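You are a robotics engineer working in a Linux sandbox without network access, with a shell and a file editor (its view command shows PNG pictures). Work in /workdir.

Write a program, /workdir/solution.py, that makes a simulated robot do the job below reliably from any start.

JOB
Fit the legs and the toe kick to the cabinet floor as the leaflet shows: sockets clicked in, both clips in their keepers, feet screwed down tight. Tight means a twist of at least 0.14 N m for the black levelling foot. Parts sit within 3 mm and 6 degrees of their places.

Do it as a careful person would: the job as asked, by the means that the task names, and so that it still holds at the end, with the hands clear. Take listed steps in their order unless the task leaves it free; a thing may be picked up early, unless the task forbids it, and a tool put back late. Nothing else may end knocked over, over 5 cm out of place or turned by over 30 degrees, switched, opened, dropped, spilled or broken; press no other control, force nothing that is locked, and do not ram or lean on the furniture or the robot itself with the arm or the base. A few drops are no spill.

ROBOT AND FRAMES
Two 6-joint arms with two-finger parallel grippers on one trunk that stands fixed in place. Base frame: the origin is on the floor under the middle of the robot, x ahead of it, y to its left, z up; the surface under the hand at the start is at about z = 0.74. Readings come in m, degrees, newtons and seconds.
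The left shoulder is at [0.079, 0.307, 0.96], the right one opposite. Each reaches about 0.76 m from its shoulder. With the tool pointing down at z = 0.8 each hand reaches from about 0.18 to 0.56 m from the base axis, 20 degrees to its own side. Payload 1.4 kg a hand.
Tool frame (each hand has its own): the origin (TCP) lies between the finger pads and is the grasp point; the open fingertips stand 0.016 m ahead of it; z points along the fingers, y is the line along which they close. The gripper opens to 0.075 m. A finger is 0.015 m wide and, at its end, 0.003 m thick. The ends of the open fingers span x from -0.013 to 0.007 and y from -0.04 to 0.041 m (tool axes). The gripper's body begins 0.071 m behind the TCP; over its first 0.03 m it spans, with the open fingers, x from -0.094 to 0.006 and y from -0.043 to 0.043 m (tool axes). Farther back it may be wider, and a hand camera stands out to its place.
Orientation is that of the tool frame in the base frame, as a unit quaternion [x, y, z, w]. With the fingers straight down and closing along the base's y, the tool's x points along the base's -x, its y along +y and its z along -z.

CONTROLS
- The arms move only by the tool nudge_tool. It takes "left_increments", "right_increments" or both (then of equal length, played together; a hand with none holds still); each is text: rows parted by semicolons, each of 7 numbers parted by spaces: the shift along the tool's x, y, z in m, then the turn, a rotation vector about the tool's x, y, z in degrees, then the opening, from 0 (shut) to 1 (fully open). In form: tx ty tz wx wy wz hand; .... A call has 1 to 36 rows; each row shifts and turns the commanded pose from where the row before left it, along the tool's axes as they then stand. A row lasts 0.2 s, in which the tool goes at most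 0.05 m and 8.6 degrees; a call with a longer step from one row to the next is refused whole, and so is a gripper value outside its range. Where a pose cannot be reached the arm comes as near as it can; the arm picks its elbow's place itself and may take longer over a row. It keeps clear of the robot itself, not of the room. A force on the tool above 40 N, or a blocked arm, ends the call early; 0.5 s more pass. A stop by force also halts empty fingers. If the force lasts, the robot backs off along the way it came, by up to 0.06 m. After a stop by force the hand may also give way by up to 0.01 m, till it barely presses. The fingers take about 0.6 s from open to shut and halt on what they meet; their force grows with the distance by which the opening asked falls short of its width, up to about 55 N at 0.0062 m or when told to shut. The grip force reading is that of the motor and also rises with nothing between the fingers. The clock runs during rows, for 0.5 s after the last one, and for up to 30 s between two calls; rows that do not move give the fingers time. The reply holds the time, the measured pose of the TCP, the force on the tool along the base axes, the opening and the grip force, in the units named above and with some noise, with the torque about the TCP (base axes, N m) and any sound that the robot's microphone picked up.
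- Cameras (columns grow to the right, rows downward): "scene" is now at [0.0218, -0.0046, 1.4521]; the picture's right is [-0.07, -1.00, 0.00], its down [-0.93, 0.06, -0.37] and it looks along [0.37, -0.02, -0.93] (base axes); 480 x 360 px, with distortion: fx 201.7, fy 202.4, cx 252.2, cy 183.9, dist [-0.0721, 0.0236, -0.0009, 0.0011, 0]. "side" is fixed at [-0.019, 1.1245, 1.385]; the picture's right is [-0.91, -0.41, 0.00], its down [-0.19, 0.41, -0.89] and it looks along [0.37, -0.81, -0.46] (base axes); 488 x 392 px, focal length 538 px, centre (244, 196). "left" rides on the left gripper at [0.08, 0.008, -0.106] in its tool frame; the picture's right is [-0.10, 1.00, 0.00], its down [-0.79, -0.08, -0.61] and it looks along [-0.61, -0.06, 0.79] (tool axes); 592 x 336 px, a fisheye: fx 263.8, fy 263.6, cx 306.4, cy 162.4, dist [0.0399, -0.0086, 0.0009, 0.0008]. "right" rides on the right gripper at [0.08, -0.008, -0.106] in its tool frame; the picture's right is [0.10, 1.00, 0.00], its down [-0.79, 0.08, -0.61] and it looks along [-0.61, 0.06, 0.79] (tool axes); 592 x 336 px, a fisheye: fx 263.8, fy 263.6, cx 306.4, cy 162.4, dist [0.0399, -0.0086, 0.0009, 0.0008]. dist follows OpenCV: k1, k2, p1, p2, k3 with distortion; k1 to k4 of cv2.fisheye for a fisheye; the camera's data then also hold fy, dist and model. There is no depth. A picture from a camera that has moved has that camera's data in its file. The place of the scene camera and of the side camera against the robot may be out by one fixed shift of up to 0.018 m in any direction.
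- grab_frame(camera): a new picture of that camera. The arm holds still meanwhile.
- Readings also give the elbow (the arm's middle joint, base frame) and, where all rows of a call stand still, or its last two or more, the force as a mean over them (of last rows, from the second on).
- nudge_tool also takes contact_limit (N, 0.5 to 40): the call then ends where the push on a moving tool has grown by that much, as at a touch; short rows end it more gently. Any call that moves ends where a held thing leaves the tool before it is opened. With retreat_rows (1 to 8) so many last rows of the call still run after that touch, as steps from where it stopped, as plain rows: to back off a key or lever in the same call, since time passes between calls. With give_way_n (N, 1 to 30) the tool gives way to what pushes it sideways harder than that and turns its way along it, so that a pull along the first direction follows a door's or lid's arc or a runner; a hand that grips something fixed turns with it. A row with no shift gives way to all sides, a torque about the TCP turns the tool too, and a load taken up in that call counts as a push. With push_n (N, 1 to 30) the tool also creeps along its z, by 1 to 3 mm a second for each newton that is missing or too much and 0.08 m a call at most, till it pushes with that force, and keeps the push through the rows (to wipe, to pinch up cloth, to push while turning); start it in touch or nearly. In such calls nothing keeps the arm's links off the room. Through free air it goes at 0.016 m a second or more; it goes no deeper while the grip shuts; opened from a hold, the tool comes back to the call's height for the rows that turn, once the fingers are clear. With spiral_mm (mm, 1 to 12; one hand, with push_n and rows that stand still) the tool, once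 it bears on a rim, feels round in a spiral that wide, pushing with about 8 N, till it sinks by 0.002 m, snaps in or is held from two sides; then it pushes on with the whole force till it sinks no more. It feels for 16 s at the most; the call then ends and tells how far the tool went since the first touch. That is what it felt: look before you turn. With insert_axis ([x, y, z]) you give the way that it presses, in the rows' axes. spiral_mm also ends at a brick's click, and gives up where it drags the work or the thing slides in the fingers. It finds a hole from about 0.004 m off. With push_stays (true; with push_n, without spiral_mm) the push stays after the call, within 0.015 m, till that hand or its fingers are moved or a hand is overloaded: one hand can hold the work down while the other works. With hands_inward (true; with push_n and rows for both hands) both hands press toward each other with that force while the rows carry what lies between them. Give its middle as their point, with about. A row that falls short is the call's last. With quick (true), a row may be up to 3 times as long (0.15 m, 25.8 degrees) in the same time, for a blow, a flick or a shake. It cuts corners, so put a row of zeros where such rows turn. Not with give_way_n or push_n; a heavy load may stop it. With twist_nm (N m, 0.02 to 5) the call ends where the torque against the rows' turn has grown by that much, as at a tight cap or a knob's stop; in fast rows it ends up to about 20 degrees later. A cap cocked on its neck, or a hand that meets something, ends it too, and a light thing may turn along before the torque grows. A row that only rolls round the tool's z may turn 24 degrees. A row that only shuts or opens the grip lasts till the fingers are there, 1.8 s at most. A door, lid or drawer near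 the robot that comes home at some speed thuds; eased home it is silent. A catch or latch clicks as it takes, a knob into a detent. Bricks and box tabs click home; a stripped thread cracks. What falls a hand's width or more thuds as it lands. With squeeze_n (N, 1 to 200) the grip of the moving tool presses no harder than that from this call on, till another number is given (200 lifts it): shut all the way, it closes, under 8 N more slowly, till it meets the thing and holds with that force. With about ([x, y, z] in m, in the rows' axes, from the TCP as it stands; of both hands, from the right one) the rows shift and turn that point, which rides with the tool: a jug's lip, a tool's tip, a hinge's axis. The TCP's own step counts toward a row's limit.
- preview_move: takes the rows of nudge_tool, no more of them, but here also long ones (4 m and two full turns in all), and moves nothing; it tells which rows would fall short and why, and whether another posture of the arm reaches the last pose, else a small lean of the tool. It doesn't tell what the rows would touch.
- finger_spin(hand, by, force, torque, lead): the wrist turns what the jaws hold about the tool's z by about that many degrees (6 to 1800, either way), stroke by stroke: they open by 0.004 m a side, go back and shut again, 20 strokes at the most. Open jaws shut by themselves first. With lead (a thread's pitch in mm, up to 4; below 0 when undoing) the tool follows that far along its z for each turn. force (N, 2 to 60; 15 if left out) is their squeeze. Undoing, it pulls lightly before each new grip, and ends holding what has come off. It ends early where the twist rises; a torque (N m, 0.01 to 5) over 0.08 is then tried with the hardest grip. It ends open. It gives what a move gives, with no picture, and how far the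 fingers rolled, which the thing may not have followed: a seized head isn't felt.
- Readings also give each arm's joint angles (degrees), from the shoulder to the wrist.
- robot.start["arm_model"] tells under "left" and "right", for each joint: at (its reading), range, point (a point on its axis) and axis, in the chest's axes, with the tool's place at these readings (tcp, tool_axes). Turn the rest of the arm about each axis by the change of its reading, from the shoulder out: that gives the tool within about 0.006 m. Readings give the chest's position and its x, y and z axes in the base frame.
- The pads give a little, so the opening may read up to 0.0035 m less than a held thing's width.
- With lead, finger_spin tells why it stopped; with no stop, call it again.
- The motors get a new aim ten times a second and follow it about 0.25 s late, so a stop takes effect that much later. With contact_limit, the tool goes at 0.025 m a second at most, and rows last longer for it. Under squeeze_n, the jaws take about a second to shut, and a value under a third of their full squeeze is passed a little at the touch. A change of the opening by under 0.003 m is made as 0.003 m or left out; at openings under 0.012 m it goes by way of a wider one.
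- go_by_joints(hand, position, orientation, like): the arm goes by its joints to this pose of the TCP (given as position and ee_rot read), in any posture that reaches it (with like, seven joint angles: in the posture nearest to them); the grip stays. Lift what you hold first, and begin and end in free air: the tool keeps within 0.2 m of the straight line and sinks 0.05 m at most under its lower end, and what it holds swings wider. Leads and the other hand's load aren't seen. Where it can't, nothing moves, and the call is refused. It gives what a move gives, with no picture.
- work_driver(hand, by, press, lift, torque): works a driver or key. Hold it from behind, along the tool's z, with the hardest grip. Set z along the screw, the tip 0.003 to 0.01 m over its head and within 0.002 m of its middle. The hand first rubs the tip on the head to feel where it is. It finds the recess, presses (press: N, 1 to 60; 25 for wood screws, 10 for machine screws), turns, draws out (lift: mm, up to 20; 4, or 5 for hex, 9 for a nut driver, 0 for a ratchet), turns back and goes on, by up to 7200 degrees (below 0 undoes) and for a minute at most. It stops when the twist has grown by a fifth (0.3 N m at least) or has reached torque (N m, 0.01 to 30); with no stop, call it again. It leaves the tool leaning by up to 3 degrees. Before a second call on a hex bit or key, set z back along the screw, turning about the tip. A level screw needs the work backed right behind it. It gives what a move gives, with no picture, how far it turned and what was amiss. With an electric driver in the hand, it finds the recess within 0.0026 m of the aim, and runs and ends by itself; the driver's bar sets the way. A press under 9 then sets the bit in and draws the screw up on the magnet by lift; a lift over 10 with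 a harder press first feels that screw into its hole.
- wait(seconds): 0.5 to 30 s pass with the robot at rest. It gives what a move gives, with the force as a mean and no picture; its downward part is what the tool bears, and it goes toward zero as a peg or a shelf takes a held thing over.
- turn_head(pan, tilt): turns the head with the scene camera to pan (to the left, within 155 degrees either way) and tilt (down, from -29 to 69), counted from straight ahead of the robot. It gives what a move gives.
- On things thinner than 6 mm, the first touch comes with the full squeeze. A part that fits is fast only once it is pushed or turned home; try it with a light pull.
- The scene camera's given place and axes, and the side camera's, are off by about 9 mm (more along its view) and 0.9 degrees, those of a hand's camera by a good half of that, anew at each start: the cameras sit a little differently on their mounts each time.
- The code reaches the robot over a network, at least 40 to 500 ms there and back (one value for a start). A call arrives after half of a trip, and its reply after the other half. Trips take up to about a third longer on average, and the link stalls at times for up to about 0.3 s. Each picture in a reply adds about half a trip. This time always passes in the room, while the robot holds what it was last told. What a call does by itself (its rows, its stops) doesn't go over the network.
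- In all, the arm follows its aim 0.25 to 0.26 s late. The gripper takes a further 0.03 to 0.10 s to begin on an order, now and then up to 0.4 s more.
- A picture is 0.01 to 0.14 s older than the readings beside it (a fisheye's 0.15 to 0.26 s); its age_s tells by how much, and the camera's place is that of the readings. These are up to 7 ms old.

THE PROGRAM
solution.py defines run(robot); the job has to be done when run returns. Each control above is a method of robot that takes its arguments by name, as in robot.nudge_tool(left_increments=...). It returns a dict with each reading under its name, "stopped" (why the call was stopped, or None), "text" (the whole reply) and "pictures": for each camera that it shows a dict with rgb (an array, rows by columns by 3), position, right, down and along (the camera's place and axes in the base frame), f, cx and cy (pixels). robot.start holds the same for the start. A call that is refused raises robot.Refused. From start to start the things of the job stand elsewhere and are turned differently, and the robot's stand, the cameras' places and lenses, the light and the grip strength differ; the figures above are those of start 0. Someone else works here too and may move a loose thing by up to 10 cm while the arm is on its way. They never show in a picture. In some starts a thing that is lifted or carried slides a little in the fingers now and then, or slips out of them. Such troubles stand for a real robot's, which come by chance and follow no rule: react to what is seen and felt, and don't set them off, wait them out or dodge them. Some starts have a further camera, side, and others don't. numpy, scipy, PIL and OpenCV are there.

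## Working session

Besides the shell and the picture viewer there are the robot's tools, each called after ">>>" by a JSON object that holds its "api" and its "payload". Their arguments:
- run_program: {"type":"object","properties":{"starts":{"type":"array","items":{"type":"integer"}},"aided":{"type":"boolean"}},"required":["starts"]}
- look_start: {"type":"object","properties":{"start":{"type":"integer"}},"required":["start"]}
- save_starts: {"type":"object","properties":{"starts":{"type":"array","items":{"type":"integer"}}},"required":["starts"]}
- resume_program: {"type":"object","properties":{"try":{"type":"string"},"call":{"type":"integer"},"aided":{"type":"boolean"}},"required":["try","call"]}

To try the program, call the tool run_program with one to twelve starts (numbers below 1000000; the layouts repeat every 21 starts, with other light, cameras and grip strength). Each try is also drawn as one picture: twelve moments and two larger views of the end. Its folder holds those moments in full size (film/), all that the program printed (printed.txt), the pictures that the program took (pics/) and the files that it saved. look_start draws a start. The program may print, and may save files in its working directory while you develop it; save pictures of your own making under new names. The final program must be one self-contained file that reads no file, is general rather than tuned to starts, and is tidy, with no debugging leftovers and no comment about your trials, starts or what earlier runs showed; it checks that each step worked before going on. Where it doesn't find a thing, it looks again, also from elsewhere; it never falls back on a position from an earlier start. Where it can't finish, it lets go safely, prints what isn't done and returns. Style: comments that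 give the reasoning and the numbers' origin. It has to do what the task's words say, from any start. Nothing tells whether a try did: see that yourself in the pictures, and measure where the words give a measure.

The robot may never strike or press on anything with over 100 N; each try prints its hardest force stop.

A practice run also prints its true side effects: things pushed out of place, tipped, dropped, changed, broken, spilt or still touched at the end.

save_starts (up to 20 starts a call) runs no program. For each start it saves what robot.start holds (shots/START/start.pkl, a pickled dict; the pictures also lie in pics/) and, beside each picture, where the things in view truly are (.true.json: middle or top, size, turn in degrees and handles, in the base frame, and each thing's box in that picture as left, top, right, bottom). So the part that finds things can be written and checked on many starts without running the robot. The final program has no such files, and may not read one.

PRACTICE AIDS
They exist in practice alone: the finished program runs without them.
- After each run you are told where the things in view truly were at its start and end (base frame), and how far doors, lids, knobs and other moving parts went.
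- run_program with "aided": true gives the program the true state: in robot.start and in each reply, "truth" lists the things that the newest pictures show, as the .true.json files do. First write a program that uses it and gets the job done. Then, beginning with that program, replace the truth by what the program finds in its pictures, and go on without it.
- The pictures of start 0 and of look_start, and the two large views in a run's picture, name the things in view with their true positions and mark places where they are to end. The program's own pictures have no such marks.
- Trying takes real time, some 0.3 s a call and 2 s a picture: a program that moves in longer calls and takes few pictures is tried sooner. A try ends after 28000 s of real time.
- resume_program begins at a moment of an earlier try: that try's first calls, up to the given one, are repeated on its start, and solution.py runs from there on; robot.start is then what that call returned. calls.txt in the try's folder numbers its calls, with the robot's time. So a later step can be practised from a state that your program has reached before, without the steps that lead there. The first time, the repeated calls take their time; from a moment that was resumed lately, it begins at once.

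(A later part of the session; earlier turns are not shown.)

```bash
cd /workdir && cat src/p1_geometry.py src/p2_shapes.py
```

```text
"""Fit sockets, legs, toe kick, clips and feet to a cabinet floor panel.

The joints are soft and their readings are off by degrees, while the fits leave a millimetre or
two. So every pose that matters is measured in a hand camera, by laying the outline of a solid
model on the picture: the part before it is taken, the part in the fingers, and its seat. The
panel, whose holes make a good target, calibrates arms and cameras as the work goes on.

Lengths are in metres, angles in degrees (twists: radians), poses are 4 x 4 matrices.
"""
import copy
import itertools

import cv2
import numpy as np
from scipy.spatial import ConvexHull, cKDTree
from scipy.spatial.transform import Rotation

cv2.setNumThreads(1)

TABLE = 0.74
UP = np.array([0.0, 0.0, 1.0])
LEVEL = np.eye(4)


class Trouble(Exception):
    """A step went wrong; the message says what was seen or felt."""


# ---------------------------------------------------------------------------------- geometry

def mm(*values):
    return np.array(values, float) / 1000


def norm(v):
    return np.linalg.norm(v, axis=-1)


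def unit(v):
    return v / (norm(v)[..., None] + 1e-12)


def shift(p):
    p = np.asarray(p, float)
    M = np.tile(np.eye(4), p.shape[:-1] + (1, 1))
    M[..., :3, 3] = p
    return M


def rot(axis, degrees):
    """Turn about the x, y or z axis (0, 1, 2); an array of angles gives a stack."""
    a = np.radians(degrees)
    i, j = (axis + 1) % 3, (axis + 2) % 3
    M = np.tile(np.eye(4), np.shape(a) + (1, 1))
    M[..., i, i] = M[..., j, j] = np.cos(a)
    M[..., j, i] = np.sin(a)
    M[..., i, j] = -np.sin(a)
    return M


def inverse(M):
    N = np.array(M)
    N[..., :3, :3] = np.swapaxes(M[..., :3, :3], -1, -2)
    N[..., :3, 3] = -(N[..., :3, :3] @ M[..., :3, 3:])[..., 0]
    return N


def carry(M, points):
    """Points of frame M in M's parent frame; a stack of poses gives a stack of clouds."""
    moved = np.asarray(points) @ np.swapaxes(M[..., :3, :3], -1, -2)
    return moved + (M[:3, 3] if M.ndim == 2 else M[..., None, :3, 3])


def twist(d):
    """The pose of a small motion: three shifts, then a rotation vector."""
    M = shift(d[:3])
    M[:3, :3] = cv2.Rodrigues(np.array(d[3:], float))[0]
    return M


def untwist(M):
    return np.r_[M[:3, 3], Rotation.from_matrix(M[:3, :3]).as_rotvec()]


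def gap(A, B):
    """Distance and angle between two poses."""
    d = untwist(inverse(A) @ B)
    return norm(d[:3]), np.degrees(norm(d[3:]))


def between(A, B, count):
    """Poses on the straight way from A to B, without A."""
    d = untwist(inverse(A) @ B)
    return [A @ twist(d * k / count) for k in range(1, count + 1)]


def spread(millimetres, degrees):
    """Covariance of a twist from its standard deviations."""
    return np.diag(np.r_[np.broadcast_to(millimetres, 3) / 1000,
                         np.radians(np.broadcast_to(degrees, 3))] ** 2)


def spread_in(cov, X):
    """The covariance of a frame's twist, as that of a body fixed at X in this frame."""
    N = inverse(X)
    A = np.kron(np.eye(2), N[:3, :3])
    A[:3, 3:] = np.cross(N[:3, 3], N[:3, :3].T).T
    return A @ cov @ A.T


def upright(X):
    """The level frame at X's origin that has the base's axes, seen from X."""
    return inverse(X) @ shift(X[:3, 3])


def tilt(X):
    return np.degrees(np.arccos(np.clip(X[..., 2, 2], -1, 1)))


# -------------------------------------------------------------------------------- kinematics
# Link lengths and ranges are those of robot.start["arm_model"]. The six joints that move are
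# counted alike for both arms: azimuth, shoulder, elbow, wrist pitch, wrist yaw and roll.

SIDES = {"left": 1, "right": -1}
UPPER_ARM, FOREARM, WRIST_LINK = 0.264, np.hypot(0.245, 0.06), 0.074
ELBOW_KINK = np.degrees(np.arctan2(0.06, 0.245))
WRIST_TO_TCP = np.array([0.044, 0.0, 0.1663])
# The elbow keeps 10 degrees from straight, where the arm's readings are not to be trusted.
JOINT_LOW = np.array([-148, -88, ELBOW_KINK + 10, -88, -88, -118])
JOINT_HIGH = np.array([148, 118, 175, 88, 88, 118])
DOWN = rot(1, 180)


def shoulder(side):
    return np.array([0.06, 0.3 * side, 0.96])


def hand_pose(point, heading, pitch):
    """Tool at a point, fingers down and then swung up by pitch toward the heading."""
    return shift(point) @ rot(2, heading) @ rot(1, -np.asarray(pitch)) @ DOWN


def arm_chain(side, q):
    """Elbow, wrist pitch axis, wrist centre and tool pose for joint angles q."""
    q = np.asarray(q, float)
    pitch = 180 - q[..., 1:4].sum(-1)
    a = np.radians(np.stack([q[..., 1], q[..., 1] + q[..., 2] - ELBOW_KINK, 180 - pitch], -1))
    links = np.array([UPPER_ARM, FOREARM, WRIST_LINK])
    out, up = 0.02 + np.cumsum(links * np.sin(a), -1), np.cumsum(links * np.cos(a), -1)
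    azimuth = np.radians(q[..., :1])
    points = shoulder(side) + np.stack([out * np.cos(azimuth), out * np.sin(azimuth), up], -1)
    tool = (shift(points[..., 2, :]) @ rot(2, q[..., 0]) @ rot(1, -pitch) @ rot(0, q[..., 4])
            @ rot(2, q[..., 5]) @ DOWN @ shift(WRIST_TO_TCP))
    return points, tool


def tool_at(side, q):
    return arm_chain(side, q)[1]


def joints_for(side, M):
    """Elbow-up joint angles for tool poses; the elbow reads under its range when out of reach."""
    R = M[..., :3, :3]
    w = M[..., :3, 3] - R @ WRIST_TO_TCP - shoulder(side)
    azimuth = np.arctan2(w[..., 1], w[..., 0])
    c, s = np.cos(azimuth)[..., None], np.sin(azimuth)[..., None]
    ahead, across = c * R[..., 0, :] + s * R[..., 1, :], c * R[..., 1, :] - s * R[..., 0, :]
    pitch = np.arctan2(ahead[..., 2], -R[..., 2, 2])
    out = norm(w[..., :2]) - 0.02 - WRIST_LINK * np.sin(pitch)
    up = w[..., 2] + WRIST_LINK * np.cos(pitch)
    cosine = (out ** 2 + up ** 2 - UPPER_ARM ** 2 - FOREARM ** 2) / (2 * UPPER_ARM * FOREARM)
    bend = np.arccos(np.clip(cosine, -1, 1))
    lift = np.arctan2(out, up) - np.arctan2(FOREARM * np.sin(bend),
                                            UPPER_ARM + FOREARM * np.cos(bend))
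    elbow = bend + np.radians(ELBOW_KINK) - np.maximum(cosine - 1, 0)
    return np.degrees(np.stack([azimuth, lift, elbow, np.pi - pitch - lift - elbow,
                                np.arcsin(np.clip(across[..., 2], -1, 1)),
                                np.arctan2(-across[..., 0], across[..., 1])], -1))


def joint_room(q):
    """Degrees to the nearest end of a range. The last degrees of the elbow add no reach,
    so they count less."""
    room = np.minimum(q - JOINT_LOW, JOINT_HIGH - q)
    return (room * [1, 1, 0.4, 1, 1, 1]).min(-1)


def jacobian(side, q, point):
    """Shift of a point of the tool and turn of the tool (base axes) for a radian of each joint."""
    M = tool_at(side, q)
    moved = tool_at(side, q + np.degrees(1e-5) * np.eye(6))
    turned = moved[:, :3, :3] @ M[:3, :3].T
    return np.vstack([(carry(moved, [point])[:, 0] - carry(M, point)).T,
                      turned[:, 2, 1], turned[:, 0, 2], turned[:, 1, 0]]) / 1e-5


# ------------------------------------------------------------------------------------ solids
# Each solid can be hit by rays and can list the edges that it shows to an eye.

MAT, WOOD, BLACK, GREY, BLUE, BROWN, WHITE, FINGER = range(8)


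def line(a, b, step):
    count = max(1, int(norm(b - a) / step))
    return a + np.outer((np.arange(count) + 0.5) / count, b - a), np.tile(unit(b - a), (count, 1))


def circle(centre, radius, step, u=np.eye(3)[0], v=np.eye(3)[1]):
    a = np.linspace(0, 2 * np.pi, max(12, int(2 * np.pi * radius / step)), endpoint=False)[:, None]
    return centre + radius * (np.cos(a) * u + np.sin(a) * v), np.cos(a) * v - np.sin(a) * u


class Convex:
    def __init__(self, corners, stuff):
        hull = ConvexHull(corners)
        faces = hull.equations
        self.stuff = stuff
        self.planes = faces[np.unique(faces.round(5) + 0.0, axis=0, return_index=True)[1]]
        self.lines = [corners[np.intersect1d(hull.simplices[i], hull.simplices[j])]
                      for i in range(len(faces)) for j in hull.neighbors[i]
                      if i < j and faces[i, :3] @ faces[j, :3] < 0.97]
        # Points along the edges too, as the fisheye bends long ones.
        self.points = np.vstack([corners] + [line(a, b, 0.03)[0] for a, b in self.lines])

    def hit(self, eye, rays):
        slope = rays @ self.planes[:, :3].T
        slope[np.abs(slope) < 1e-9] = 1e-9
        t = -(self.planes[:, :3] @ eye + self.planes[:, 3]) / slope
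        entries = np.where(slope < 0, t, -np.inf)
        entry = entries.max(1)
        struck = (entry > 0) & (entry < np.where(slope > 0, t, np.inf).min(1))
        return np.where(struck, entry, np.inf), self.planes[entries.argmax(1), :3]

    def edges(self, eye, step):
        return [line(a, b, step) for a, b in self.lines]


def box(x, y, z, stuff):
    """A box between pairs of bounds in mm."""
    return Convex(mm(*itertools.product(x, y, z)), stuff)


class Tube:
    """An upright cylinder, perhaps with a bore (mm)."""

    def __init__(self, xy, radius, z, stuff, bore=0):
        self.centre, self.z, self.stuff = mm(*xy, 0), mm(*z), stuff
        self.radius, self.bore = mm(radius, bore)
        self.points = np.vstack([circle(self.centre + h * UP, self.radius, 0.007)[0]
                                 for h in self.z])

    def hit(self, eye, rays):
        eye = eye - self.centre
        t = (self.z[int(eye[2] > self.z[1])] - eye[2]) / (rays[:, 2] + 1e-12)
        off = norm(eye[:2] + t[:, None] * rays[:, :2])
        t = np.where((t > 0) & (off <= self.radius) & (off >= self.bore), t, np.inf)
        normal = np.tile(np.sign(eye[2] - self.z[1]) * UP, (len(rays), 1))
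        a, b = (rays[:, :2] ** 2).sum(1) + 1e-12, rays[:, :2] @ eye[:2]
        for radius, side in ((self.radius, -1), (self.bore, 1))[:1 + (self.bore > 0)]:
            square = b * b - a * (eye[:2] @ eye[:2] - radius ** 2)
            wall = (side * np.sqrt(np.maximum(square, 0)) - b) / a
            p = eye + wall[:, None] * rays
            m = (square > 0) & (wall > 0) & (wall < t) & (p[:, 2] >= self.z[0]) \
                & (p[:, 2] <= self.z[1])
            t[m], normal[m] = wall[m], -side * p[m] * [1, 1, 0] / radius
        return t, normal

    def edges(self, eye, step):
        ends = self.centre + np.outer(self.z, UP)
        if self.z[1] - self.z[0] < 0.001:
            return [circle(ends[1], self.radius, step)]
        found = [circle(end, self.radius, step) for end in ends]
        if self.bore:
            found += [circle(end, self.bore, step) for end in ends]
        v = (eye - self.centre)[:2]
        if norm(v) > self.radius:
            for a in np.arctan2(v[1], v[0]) + np.array([1, -1]) * np.arccos(self.radius / norm(v)):
                found.append(line(*(ends + self.radius * np.array([np.cos(a), np.sin(a), 0])), step))
        return found


class Ball:
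    def __init__(self, centre, radius, stuff):
        self.centre, self.radius, self.stuff = mm(*centre), radius / 1000, stuff
        self.points = self.centre + self.radius * np.vstack([np.eye(3), -np.eye(3)])

    def hit(self, eye, rays):
        eye = eye - self.centre
        b = rays @ eye
        square = b * b - eye @ eye + self.radius ** 2
        t = -b - np.sqrt(np.maximum(square, 0))
        return np.where((square > 0) & (t > 0), t, np.inf), (eye + t[:, None] * rays) / self.radius

    def edges(self, eye, step):
        w = unit(eye - self.centre)
        u = unit(np.cross(w, [0.01, 0.02, 1]))
        return [circle(self.centre, self.radius, step, u, np.cross(w, u))]


class Shape:
    """Solids that belong together. Looks gives how far each colour class speaks for it."""

    def __init__(self, solids, looks):
        self.solids = solids
        self.looks = np.array([looks.get(k, 0) for k in range(FINGER)], np.float32)
        self.points = np.vstack([s.points for s in solids])
        self.middle = (self.points.min(0) + self.points.max(0)) / 2
        self.radius = norm(self.points - self.middle).max()


def cast(bodies, rays):
    """Distance, stuff, body number and normal of what rays from the origin meet first."""
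    depth, normal = np.full(len(rays), 9.0), -rays
    stuff, who = np.full(len(rays), MAT), np.full(len(rays), -1)
    for i, (shape, X) in enumerate(bodies):
        c = carry(X, shape.middle)
        near = np.flatnonzero(c @ c - np.maximum(rays @ c, 0) ** 2 < shape.radius ** 2
                              if c @ c > shape.radius ** 2 else np.ones(len(rays)))
        if len(near):
            eye, local = inverse(X)[:3, 3], rays[near] @ X[:3, :3]
            for solid in shape.solids:
                t, n = solid.hit(eye, local)
                m = t < depth[near]
                j = near[m]
                depth[j], stuff[j], who[j], normal[j] = t[m], solid.stuff, i, n[m] @ X[:3, :3].T
    return depth, stuff, who, normal


# ------------------------------------------------------------------------------------- parts
# Sizes in mm, measured in close pictures. Origins: the panel's top, the underside of the
# socket's plate, and the lower end of leg, foot, clip and board, each as it is when fitted.

PANEL_THICKNESS = 0.018
SOCKET_PLACES = [(x, y) for y in (80, -45) for x in (-130, 130)]
DARK = {BLACK: 1, BROWN: 0.7, GREY: 0.6}

# The long edge on the toe kick's side has a dark band.
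PANEL = Shape([box((-190, 190), (-119.5, 120), (-18, 0), WOOD),
               box((-190, 190), (-120, -119.5), (-18, -0.05), BLACK)]
              + [Tube((x + peg, y), 4.5, (-0.5, 0.05), BLACK)
                 for x, y in SOCKET_PLACES for peg in (-24, 24)], {WOOD: 1})
SOCKET = Shape([box((-34.8, 34.8), (-21.8, 21.8), (0, 4.5), BLACK)]
               + [box(*sides[::order], (4.5, 22), BLACK) for order in (1, -1)
                  for sides in (((-21, 21), (13.2, 21)), ((-21, 21), (-21, -13.2)))]
               + [Tube((x, 0), 4, (-7, 0), BLACK) for x in (-24, 24)]
               + [Ball((x, 0, -7), 4, BLACK) for x in (-24, 24)], DARK)
LEG = Shape([box((-11, 11), (-11, 11), (0, 16), GREY), Tube((0, 0), 15.9, (16, 77.7), GREY, 10.4)],
            {GREY: 1, BLACK: 0.6, WHITE: 0.3})
FOOT = Shape([Tube((0, 0), 9.3, (0, 17.5), BLACK), Tube((0, 0), 23.3, (17.5, 31.3), BLACK)], DARK)
CLIP = Shape([Tube((0, 0), 21.3, (0, 20), BLUE, 16.5), box((-10.2, 10.2), (-42.8, -18), (15.5, 20), BLUE),
              box((-10.2, 10.2), (-42.8, -38.5), (0, 15.5), BLUE)], {BLUE: 1})
KEEPERS = mm((-130, 14, 0), (130, 14, 0))
# Brown front and top, bare back with a loop, the keeper, for each front leg.
BOARD = Shape([box((-190, 190), (-7.3, 7.8), (0, 84.5), WOOD),
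               box((-190, 190), (-7.8, -7.3), (0, 85), BROWN),
               box((-190, 190), (-7.8, 7.8), (84.5, 85), BROWN)]
              + [box(np.add(x, span), y, (18, 32), BLACK) for x in (-130, 130)
                 for span, y in (((-14, 14), (7.8, 10.5)), ((-14, 14), (18, 20.5)),
                                 ((-14, -11.5), (8, 20)), ((11.5, 14), (8, 20)))],
              {BROWN: 1, BLACK: 0.8, WOOD: 1})

# A finger is a wedge: (z, back x, front x, thickness) of its sections, in the tool frame.
FINGER_SECTIONS = [(16.5, 2, 4, 3.4), (12.5, -9.5, 4.4, 3.8), (-13, -26, 7, 6.5),
                   (-45, -47, 10.3, 16), (-57, -62, 11.5, 20), (-66, -92, 12, 21)]


def finger(side, sections):
    rings = [[(x, side * y, z) for x in (back, front) for y in (0, thick)]
             for z, back, front, thick in sections]
    return [Convex(mm(*itertools.chain(*rings[k:k + 3])), FINGER)
            for k in range(0, len(rings) - 1, 2)]


HAND_LOOKS = {BLACK: 1, GREY: 1, BROWN: 0.7}
FINGERS = {side: Shape(finger(side, FINGER_SECTIONS[:5]), HAND_LOOKS) for side in (1, -1)}
# Wider than the real housing: what lies near its outline is left out of all fits.
HOUSING = Shape([box((-94, 14), (-68, 68), (-130, -53), FINGER)], HAND_LOOKS)


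def panel_with(sockets):
    blocks = [Convex(carry(socket.X, solid.points), BLACK) for socket in sockets for solid in SOCKET.solids[:5]]
    return Shape(PANEL.solids + blocks, {WOOD: 1})


def finger_pair(width):
    """Both fingers as one shape, to find the camera's place on its mount."""
    return Shape([Convex(s.points + [0, side * width / 2, 0], FINGER)
                  for side in FINGERS for s in FINGERS[side].solids], HAND_LOOKS)
```

```bash
cd /workdir && cat src/p3_vision.py src/p4_kinds.py
```

```text
# ---------------------------------------------------------------------------------- pictures
# A tone is log brightness, log red/green and log blue/green. Counted from the tone of the
# green mat it hardly changes with light or camera. Middle and width of each class, measured:

TONES = np.array([[0, 0, 0], [0.45, 0.29, -0.18], [-0.85, 0.115, 0.135], [0, 0.11, 0.14],
                  [-0.4, -0.33, 0.52], [-0.5, 0.24, 0.11], [0.9, 0.13, 0.12], [-0.5, 0.115, 0.135]])
TONE_WIDTHS = np.array([[0.5, 0.05, 0.05], [0.5, 0.06, 0.08], [0.4, 0.05, 0.05], [0.35, 0.05, 0.05],
                        [0.7, 0.14, 0.13], [0.45, 0.05, 0.05], [0.3, 0.05, 0.06]])
# Colour differences are small but steady, so they weigh more in an edge than brightness.
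TONE_WEIGHT = np.array([1, 2.5, 2], np.float32)
# Blur and rounded edges make every part look smaller by so many pixels all round.
ROUNDED = 0.35


def lookup(image, uv):
    """The image's values at an array of points."""
    flat = uv.reshape(-1, 2).astype(np.float32)
    rows = np.vstack([flat, np.zeros((-len(flat) % 512, 2), np.float32)]).reshape(-1, 512, 2)
    values = cv2.remap(image, rows, None, cv2.INTER_LINEAR, borderMode=cv2.BORDER_REPLICATE)
    return values.reshape((-1,) + image.shape[2:])[:len(flat)].reshape(uv.shape[:-1] + image.shape[2:])


def disc(radius):
    return cv2.getStructuringElement(cv2.MORPH_ELLIPSE, (2 * radius + 1,) * 2)


def camera_pose(picture):
    u, _, vt = np.linalg.svd(np.c_[picture["right"], picture["down"], picture["along"]])
    pose = shift(picture["position"])
    pose[:3, :3] = u @ vt
    return pose


class View:
    """A picture with its lens. Given is the camera's pose as told, pose as calibrated."""

    def __init__(self, picture, mat=None):
        self.rgb = picture["rgb"].astype(np.float32)
        self.size = np.array(self.rgb.shape[1::-1])
        self.focal = np.array([picture["f"], picture.get("fy", picture["f"])])
        self.centre = np.array([picture["cx"], picture["cy"]])
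        self.fisheye = picture.get("model") == "fisheye"
        self.dist = np.array(picture.get("dist", np.zeros(5)), float)
        self.pose = self.given = camera_pose(picture)

        logs = np.log(cv2.GaussianBlur(self.rgb, (0, 0), 0.6) + 8)
        tone = np.stack([logs.mean(-1), logs[..., 0] - logs[..., 1], logs[..., 2] - logs[..., 1]], -1)
        self.tone = tone * TONE_WEIGHT
        tone[..., 1:] = cv2.GaussianBlur(tone[..., 1:], (0, 0), 0.7)
        red, blue = tone[::3, ::3, 1], tone[::3, ::3, 2]
        green = (red + blue < -0.14) & (np.abs(red - blue) < 0.22)
        # Close to the panel too little of the mat shows; then the camera's last value serves.
        self.mat = np.median(tone[::3, ::3][green], 0) if mat is None or green.mean() > 0.06 else mat
        tone -= self.mat
        odds = np.stack([-((tone - t.astype(np.float32)) ** 2) @ (0.5 / w ** 2).astype(np.float32)
                         for t, w in zip(TONES, TONE_WIDTHS)])
        odds = np.exp(np.maximum(odds - odds.max(0), -30))
        self.classes = odds / odds.sum(0)
        self.cache = {}

    def likeness(self, shape):
        return np.tensordot(shape.looks, self.classes, 1)

    def layers(self, shape, blur):
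        """Tone, and likeness to the shape's colour as a fourth layer."""
        key = (shape.looks.tobytes(), blur)
        if key not in self.cache:
            self.cache[key] = (cv2.GaussianBlur(self.layers(shape, 0), (0, 0), blur) if blur
                               else np.dstack([self.tone, self.likeness(shape)]))
        return self.cache[key]

    def pixels(self, points):
        """Where points of the camera's frame show."""
        k, xy = self.dist, points[..., :2]
        if self.fisheye:
            r = norm(xy) + 1e-12
            a = np.arctan2(r, points[..., 2])
            flat = xy * (a * np.polyval([*k[3::-1], 1], np.minimum(a * a, 2)) / r)[..., None]
        else:
            xy = xy / np.maximum(points[..., 2:], 0.05)
            r2 = np.minimum((xy ** 2).sum(-1, keepdims=True), 2.5)
            flat = xy * (np.polyval([k[4], k[1], k[0], 1], r2) + 2 * xy @ k[[3, 2], None]) \
                + r2 * k[[3, 2]]
        return flat * self.focal + self.centre

    def rays(self, uv):
        """Unit rays through pixels, in the camera's frame."""
        wanted = (uv - self.centre) / self.focal
        flat = wanted
        for _ in range(6):
            r = norm(flat)[..., None] + 1e-12
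            ray = np.concatenate([flat * np.sin(r) / r, np.cos(r)] if self.fisheye
                                 else [flat, np.ones_like(r)], -1)
            flat = flat + wanted - (self.pixels(ray) - self.centre) / self.focal
        return unit(ray)

    def show(self, points):
        """Where points of the base frame show."""
        return self.pixels(carry(inverse(self.pose), points))

    def on_level(self, uv, z):
        """Where the rays through pixels meet a level plane."""
        rays = self.rays(uv) @ self.pose[:3, :3].T
        return self.pose[:3, 3] + rays * (z - self.pose[2, 3]) / np.minimum(rays[..., 2:], -0.02)

    def inside(self, uv, margin=4):
        within = np.all((uv > margin) & (uv < self.size - 1 - margin), -1)
        # The fisheye's picture circle ends about 290 px from its centre.
        return within & (norm(uv - self.centre) < 289 - margin) if self.fisheye else within

    def silhouette(self, shape, X, corner=(0, 0), size=None):
        """Mask of a shape at X (camera frame), in the whole picture or a window of it."""
        mask = np.zeros(tuple(self.size if size is None else size)[::-1], np.uint8)
        for solid in shape.solids:
            points = carry(X, solid.points)
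            uv = self.pixels(points[points[:, 2] > 0]) - corner
            if len(uv) > 2:
                cv2.fillConvexPoly(mask, cv2.convexHull(np.round(uv * 8).astype(np.int32)), 1, shift=3)
        return mask

    def cover(self, bodies, margin):
        """Mask of what the bodies cover, with a margin of some pixels."""
        if "rays" not in self.cache:
            self.cache["rays"] = self.rays(np.dstack(np.meshgrid(*(np.arange(0.5, n, 2) for n in self.size))))
        rays = self.cache["rays"]
        mask = np.uint8(cast(bodies, rays.reshape(-1, 3))[2] >= 0).reshape(rays.shape[:2])
        return cv2.dilate(np.kron(mask, np.ones((2, 2), np.uint8)), disc(margin)) > 0


class Outline:
    """Points on the edges that a shape at X (camera frame) shows among other bodies."""

    def __init__(self, view, shape, X, others, clear):
        R, eye = X[:3, :3], inverse(X)[:3, 3]
        step = max(2 * norm(carry(X, shape.middle)) / view.focal[0], shape.radius / 70)
        runs = [run for solid in shape.solids for run in solid.edges(eye, step)]
        local, tangent = (np.vstack(part) for part in zip(*runs))
        points = carry(X, local)
        uv = view.pixels(points)
        m = view.inside(uv) & (points[:, 2] > 0.02)
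        local, tangent, points, uv = local[m], tangent[m], points[m], uv[m]
        along = (view.pixels(points + 1e-4 * tangent @ R.T) - uv) / 1e-4
        weight = np.minimum(norm(along) * step / 2, 2)
        along = unit(along)
        across = along[:, ::-1] * [1, -1]

        # A ray just to either side tells whether the edge is seen, and what meets there.
        rays = view.rays(np.vstack([uv + across / 4, uv - across / 4]))
        depth, stuff, who, normal = (a.reshape((2, len(uv)) + a.shape[1:])
                                     for a in cast([(shape, X), *others], rays))
        distance = norm(points)
        pixel = distance / view.focal[0]
        same = stuff[0] == stuff[1]
        seen = (depth.min(0) > distance - 4 * pixel) \
            & ((who == 0) & (np.abs(depth - distance) < 6 * pixel)).any(0) \
            & ~(same & ((normal[0] * normal[1]).sum(-1) > 0.9) & (np.ptp(depth, axis=0) < 0.004))
        # What stands in front is not known exactly, so keep some pixels clear of it.
        k = np.flatnonzero(seen)
        around = np.vstack([uv[k] + clear * v[k] for v in (across, -across, along, -along)])
        seen[k] = cast(others, view.rays(around))[0].reshape(4, -1).min(0) > distance[k] - 0.004

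        # Against the unknown background the shape's own colour has to end; between two known
        # stuffs the tone has to step their way; at a crease any step will do, but counts less.
        contrast = (TONES[stuff[0]] - TONES[stuff[1]]) * TONE_WEIGHT
        self.inward = ((who[1] < 0).astype(float) - (who[0] < 0))[seen]
        self.own = ((who[0] == 0).astype(float) - (who[1] == 0))[seen]
        self.signed = (norm(contrast) > 0.55)[seen] & (self.inward == 0)
        self.contrast = unit(contrast)[seen]
        self.weight = weight[seen] * np.where(self.signed | (self.inward != 0), 1, 0.4)
        self.uv, self.across, self.local = uv[seen], across[seen], local[seen]
        # How each point moves in the picture with a twist of the shape.
        slide = np.stack([view.pixels(points[seen] + 1e-5 * axis) - self.uv for axis in R.T], -1) / 1e-5
        self.motion = np.concatenate([slide, np.cross(self.local[:, None], slide)], -1)
        self.normal_motion = np.einsum("ni,nik->nk", self.across, self.motion)

    def evidence(self, steps, some=slice(None)):
        """How well steps of the four layers, across the edge, suit the points."""
        size = norm(steps[..., :3])
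        signed = 1.5 * (steps[..., :3] * self.contrast[some]).sum(-1) - 0.5 * size
        inward = self.inward[some]
        return np.where(inward != 0, size * np.clip(3 * steps[..., 3] * inward, 0, 1),
                        np.where(self.signed[some], np.maximum(signed, 0), size))

    def snap(self, view, shape, reach):
        """Offset to the best edge within reach of each point, and its strength from 0 to 1."""
        at = np.arange(-reach - 1, reach + 1.01, 0.25)
        uv = self.uv + at[:, None, None] * self.across
        along = self.across[:, ::-1] * [1, -1]

        def steps(image):
            profile = sum(lookup(image, uv + k * along) for k in (-1, 0, 1)) / 3
            return profile[8:] - profile[:-8]

        at, e = at[4:-4, None], self.evidence(steps(view.layers(shape, 0)))
        peak = np.zeros(e.shape, bool)
        peak[1:-1] = (e[1:-1] >= e[:-2]) & (e[1:-1] > e[2:])
        value = peak * e / (e + 0.15) * np.exp(-0.5 * (at / reach) ** 2)
        best = value.argmax(0), np.arange(len(self.uv))
        # The logarithm pulls an edge to its dark side, so the place comes from plain values.
        plain = steps(view.rgb)
        plain = (plain * unit(plain[best])).sum(-1) * (np.abs(at - at[best[0], 0]) < 1.01)
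        top = np.maximum(plain - 0.7 * plain.max(0), 0) + 1e-9
        offset = (top * at).sum(0) / top.sum(0) - ROUNDED * self.own
        return offset, (value[best] > 0) * e[best] ** 2 / (e[best] ** 2 + 0.012)


class Fit:
    """The pose X (camera frame) near a guess at which a shape's outline suits the picture.

    Quality is the share of the outline that lies on edges, support that share's length in
    points, info the inverse covariance that the picture alone gives.
    """

    def __init__(self, view, shape, guess, cov, others=(), clear=2, seed=0):
        self.view, self.shape, self.guess, self.cov = view, shape, guess, cov
        self.others, self.clear = others, clear
        values, vectors = np.linalg.eigh(cov)
        # The search runs in z, which is counted in standard deviations of the guess.
        self.scale = vectors * np.sqrt(np.maximum(values, 0))
        self.quality = self.support = self.score = 0
        self.info = np.zeros((6, 6))
        if self.move(np.zeros(6)) and self.search(np.random.default_rng(seed)):
            self.refine()

    def move(self, z):
        self.z, self.X = z, self.guess @ twist(self.scale @ z)
        self.outline = Outline(self.view, self.shape, self.X, self.others, self.clear)
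        return len(self.outline.uv) >= 10

    def search(self, rng):
        """Random search, coarse to fine, on ever less blurred pictures."""
        o = self.outline
        moves = o.normal_motion @ self.scale
        values, axes = np.linalg.eigh(moves.T @ (moves * o.weight[:, None]) / o.weight.sum())
        pixels = np.sqrt(np.maximum(values, 1e-9))
        reach, count = 1.3 * pixels[-1], 800
        while reach > 1:
            o = self.outline
            blur = float(np.clip(np.round(reach / 2) / 2, 1, 4))
            image = self.view.layers(self.shape, blur)
            some = slice(None, None, 1 + len(o.uv) // 150)
            motion, side = (o.motion[some] @ self.scale).reshape(-1, 6).T, blur * o.across[some]

            def value(dz):
                uv = o.uv[some] + (dz @ motion).reshape(len(dz), -1, 2)
                e = o.evidence(lookup(image, uv + side) - lookup(image, uv - side), some)
                return (e / (e + 0.25)) @ o.weight[some] / o.weight[some].sum() \
                    - 0.004 * ((self.z + dz) ** 2).sum(1)

            width = np.minimum(1.2, reach / pixels) * (pixels > blur / 2)
            tries = np.vstack([np.zeros(6), rng.normal(size=(count, 6)) * width @ axes.T])
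            for narrow in (1, 0.5):
                best = tries[np.argsort(-value(tries))[:6]]
                near = rng.normal(size=(180, 6)) * np.minimum(width, narrow * blur / pixels) @ axes.T
                tries = np.vstack([best, np.repeat(best, 30, 0) + near])
            if not self.move(self.z + tries[value(tries).argmax()]):
                return False
            reach, count = reach / 3, 250
        return True

    def refine(self):
        """Robust least squares on the distances to the nearest edges."""
        for reach in (2.5, 1.75, 1.75):
            o = self.outline
            offset, strength = o.snap(self.view, self.shape, reach)
            moves, dz = o.normal_motion @ self.scale, np.zeros(6)
            for width in (1.5, 1, 0.7, 0.7):
                w = 1.5 * o.weight * strength / (1 + ((offset - moves @ dz) / width) ** 2) ** 2
                dz = np.linalg.solve(moves.T @ (moves * w[:, None]) + np.eye(6),
                                     moves.T @ (w * offset) - self.z)
            if reach < 2 and np.abs(moves @ dz).max() < 0.4:
                self.z = self.z + dz
                self.X = self.guess @ twist(self.scale @ self.z)
                break
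            if not self.move(self.z + dz):
                return
        self.support = o.weight @ (strength * np.exp(-0.5 * ((offset - moves @ dz) / 0.8) ** 2))
        self.quality = self.support / o.weight.sum()
        self.score = self.quality - 0.003 * self.z @ self.z
        self.info = o.normal_motion.T @ (o.normal_motion * w[:, None])

    def colours(self):
        """Of the pixels that the shape should cover: the share that has its colours, the share
        that nothing hides, and how much of their shading its faces explain."""
        view, shape = self.view, self.shape
        uv = np.argwhere(view.silhouette(shape, self.X))[:, ::-1]
        uv = uv[view.inside(uv)]
        uv = uv[::1 + len(uv) // 900]
        rays = view.rays(uv.astype(float))
        depth, stuff, who, normal = cast([(shape, self.X)], rays)
        seen = (who == 0) & (depth < cast(self.others, rays)[0] + 0.002)
        if seen.sum() < 8:
            return 0, 0, 0
        classes, tone = (layer[uv[seen, 1], uv[seen, 0]] for layer in (view.classes.transpose(1, 2, 0), view.tone))
        # Only where the shape has several stuffs does it matter which lies where.
        right = np.where(stuff[seen] == WOOD, classes[:, WOOD] + 0.4 * classes[:, BROWN],
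                         classes @ shape.looks - shape.looks[WOOD] * classes[:, WOOD])
        # Pixels on the outline are mixed with the background and say nothing of the shading.
        pure = (right > 0.9) & (cv2.erode(view.silhouette(shape, self.X), disc(2))[uv[seen, 1], uv[seen, 0]] > 0)
        faces, light = np.c_[normal[seen][pure], np.ones(pure.sum())], tone[pure, 0]
        shading = 1 - (light - faces @ np.linalg.lstsq(faces, light, rcond=None)[0]).var() / (light.var() + 1e-4) \
            if pure.sum() > 30 else 0
        return right.mean(), seen.sum() / (who == 0).sum(), shading

    def scanned(self, changes):
        """This fit, or a better one after one of some changes to its pose: those that move too
        little of the outline for the search to notice. It has to gain some edge points."""
        def gain(change):
            outline = Outline(self.view, self.shape, self.X @ change, self.others, self.clear)
            if len(outline.uv) < 10:
                return -np.inf
            offset, strength = outline.snap(self.view, self.shape, 1.75)
            return outline.weight @ (strength * np.exp(-0.5 * (offset / 0.8) ** 2) - 0.4)

        if not len(changes):
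            return self
        best = max(changes, key=gain)
        if gain(best) < gain(LEVEL) + 1:
            return self
        fit = Fit(self.view, self.shape, self.X @ best, self.cov / 4, self.others, self.clear)
        fit.cov = self.cov
        return fit if fit.quality > self.quality - 0.03 else self

    def narrowed(self):
        """What is left of the guess's covariance; neighbouring points share their errors."""
        return np.linalg.solve(self.cov @ self.info / 3 + np.eye(6), self.cov)


def best_fit(view, shape, guess, cov, others=(), clear=2, enough=0.62):
    """A fit that is repeated with other random draws unless it is plainly good."""
    fits = []
    while len(fits) < 3 and not (fits and max(f.score for f in fits) > enough):
        fits.append(Fit(view, shape, guess, cov, others, clear, seed=len(fits)))
    return max(fits, key=lambda f: f.score)


# ------------------------------------------------------------------------------------ grasps

# The middle of the pads' last 16 mm, in the tool frame: this point goes on the part.
PAD = mm(-2, 0, 8)
FINGERTIP = mm(2, 0, 16.5)
FULL_OPENING = 0.075


def grid(x, y, z, step):
    """Points that fill a box (mm)."""
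    axes = [np.linspace(a, b, int(np.ceil(abs(b - a) / step)) + 1) for a, b in (x, y, z)]
    return mm(*itertools.product(*axes))


def finger_points():
    """Points on a finger's outside, closer together toward the tip."""
    sections = np.array(FINGER_SECTIONS)[::-1]
    rings = []
    for z in (16.5, 12.5, 7, 0, -9, -20, -32, -45, -57, -66):
        back, front, thick = (np.interp(z, sections[:, 0], sections[:, k]) for k in (1, 2, 3))
        rings.append(grid((back, front), (0, thick), (z, z), 7 if z > -10 else 22))
    return np.vstack(rings)


FINGER_POINTS = finger_points()
CAMERA_PLACE = mm(80, 0, -106)
# Housing, wrist motors and the camera's stalk. The camera is a 24 mm cube, 8 mm to the arm's side.
BODY_POINTS = np.vstack([grid((-94, 12), (-46, 46), (-68, -68), 23),
                         grid((-94, 12), (-46, 46), (-101, -101), 46),
                         grid((-80, -8), (-36, 36), (-195, -125), 36),
                         grid((-120, -120), (-30, 30), (-195, -140), 60),
                         grid((30, 60), (0, 0), (-110, -110), 15)])
CAMERA_POINTS = carry(shift(CAMERA_PLACE) @ rot(1, -37.5), grid((-12, 12), (-13, 13), (-24, 0), 26))


def hand_points(opening, side=0):
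    one = FINGER_POINTS + [0, opening / 2, 0]
    return np.vstack([one, one * [1, -1, 1], BODY_POINTS, CAMERA_POINTS + mm(0, 8 * side, 0)])


class Kind:
    """A kind of part: how it can lie and how it can be held.

    Order: how many turns about its z leave it the same (24 stands for round).
    Stroke: how far it goes down from its first touch to its seat (mm).
    Rests: (turn from upright, period of its heading, how unusual it is).
    Pinches: (heading of the closing line, point between the pads in mm, width in mm, cost);
    those that cost more than 1 are too weak for fitting and serve to bring a part nearer.
    Subtle: changes of its pose that only a small piece of its outline shows.
    """

    def __init__(self, name, shape, count, order, stroke, rests, pinches, subtle=()):
        self.name, self.shape, self.count, self.stroke = name, shape, count, stroke / 1000
        self.subtle = subtle
        self.alike = rot(2, np.arange(order) * 360 / order)
        self.rests = [(shift(-carry(R, shape.points)[:, 2].min() * UP) @ R, period, unusual)
                      for R, period, unusual in rests]
        self.points = np.vstack([run[0] for solid in shape.solids
                                 for run in solid.edges(UP, max(0.008, shape.radius / 12))])
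        hulls = [ConvexHull(solid.points).equations for solid in shape.solids]
        grasps, widths, costs = [], [], []
        for (heading, point, width, cost), flip in itertools.product(pinches, (0, 180)):
            if (heading + flip) % 360 >= 360 / order:
                continue
            # Every way round the closing line on which the hand itself is clear of the part.
            ring = hand_pose(mm(*point), heading + flip - 90, np.arange(-180, 180, 7.5)) @ shift(-PAD)
            cloud = carry(ring, hand_points(width / 1000 + 0.004))
            inside = [(cloud @ h[:, :3].T + h[:, 3]).max(-1).min(-1) < 0.0007 for h in hulls]
            for grasp in ring[~np.any(inside, 0)]:
                grasps.append(grasp)
                widths.append(width / 1000)
                costs.append(cost)
        self.grasps, self.widths, self.costs = np.array(grasps), np.array(widths), np.array(costs)
        # Seen from less than some 30 degrees off its axis, a part hides its lower end and its lean.
        eyes = unit(carry(self.grasps, [CAMERA_PLACE])[:, 0])
        self.blindness = np.maximum(32 - np.degrees(np.arccos(eyes[:, 2])), 0) / 5 * (stroke > 0)

    def held_as(self, X, width):
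        """This kind with only the one grasp in which a hand has it."""
        kind = copy.copy(self)
        kind.grasps, kind.widths, kind.costs = inverse(X)[None], np.array([width]), np.zeros(1)
        return kind

    def poses(self, step):
        """Its resting poses on a level at the origin, each with how unusual it is."""
        return [(rot(2, heading) @ R, unusual) for R, period, unusual in self.rests
                for heading in np.arange(0, period, step)]


# A socket balances on its pegs or leans on them and the plate's edge, by 31 degrees.
SOCKETS = Kind("socket", SOCKET, 4, 2, 11,
               [(LEVEL, 180, 0), (rot(0, 31), 360, 0.02), (rot(0, 92), 360, 0.08), (rot(0, 180), 180, 0.08)],
               [(0, (0, 0, 18), 42.4, 0), (90, (0, 0, 17), 42.4, 0.3)]
               + [(0, (0, y, 18), 42.4, 3) for y in (-14, 14)]
               + [(90, (x, 0, 18), 42.4, 3) for x in (-14, 14)] + [(0, (0, 0, 2), 69.6, 4)])
LEGS = Kind("leg", LEG, 4, 4, 16,
            [(LEVEL, 90, 0), (rot(0, 180), 90, 0.08)]
            + [(rot(0, 90) @ rot(2, roll), 360, 0.08) for roll in (0, 30, 60)],
            [(heading, (0, 0, 56), 32, 0) for heading in range(0, 90, 15)],
            subtle=rot(2, np.arange(-42, 46, 6)))
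# A foot stands on its stud, or leans on stud and rim by 45 degrees.
FEET = Kind("foot", FOOT, 4, 24, 14.6,
            [(LEVEL, 1, 0), (rot(0, 45), 360, 0.05), (rot(0, 90), 360, 0.08), (rot(0, 180), 1, 0.1)],
            [(0, (0, 0, 24.5), 47.6, 0), (0, (0, 0, 20), 47.6, 3)])
CLIPS = Kind("clip", CLIP, 2, 1, 62,
             [(LEVEL, 360, 0), (rot(0, 180), 360, 0.08)]
             + [(rot(1, 90 * side) @ rot(2, 15 * side), 360, 0.08) for side in (1, -1)],
             [(heading, (0, 0, 12.5), 42.6, abs(heading) / 60) for heading in range(-45, 46, 15)]
             + [(0, (0, -36, 13), 20, 2)] + [(90, (x, -10.8, z), 64, 3) for x in (-7, 7) for z in (7, 13)])
BOARDS = Kind("toe kick", BOARD, 1, 1, 0,
              [(LEVEL, 360, 0)],
              [(90, (x, 0, z), 16, abs(x) / 40 + (z - 60) / 60) for x in (-24, -12, 0, 12, 24) for z in (60, 72)]
              + [(0, (x, 17.5, 25), 28, 4) for x in (-130, 130)],
              subtle=shift(grid((-100, 100), (0, 0), (0, 0), 2.5)))
SMALL_KINDS = (SOCKETS, LEGS, FEET, CLIPS)
LEAFLET_ORDER = (SOCKETS, LEGS, BOARDS, CLIPS, FEET)


class Thing:
    """A part. X is its pose in its holder: the base (None), a hand or the panel."""

    def __init__(self, kind, X, cov, seen_from):
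        self.kind, self.X, self.cov, self.holder = kind, X, cov, None
        self.seen_from, self.seen_in, self.doubts, self.done = seen_from, None, 0, False

    @property
    def pose(self):
        return self.X if self.holder is None else self.holder.pose @ self.X

    @property
    def middle(self):
        return carry(self.pose, self.kind.shape.middle)

    @property
    def heading(self):
        return np.degrees(np.arctan2(self.pose[1, 0], self.pose[0, 0]))

    @property
    def tip(self):
        """Its lower end, in its holder's frame."""
        return carry(self.X, self.kind.shape.points[:, 2].min() * UP)

    def put(self, pose):
        self.X = pose if self.holder is None else inverse(self.holder.pose) @ pose

    def hand_to(self, holder):
        pose, self.holder = self.pose, holder
        self.put(pose)
```

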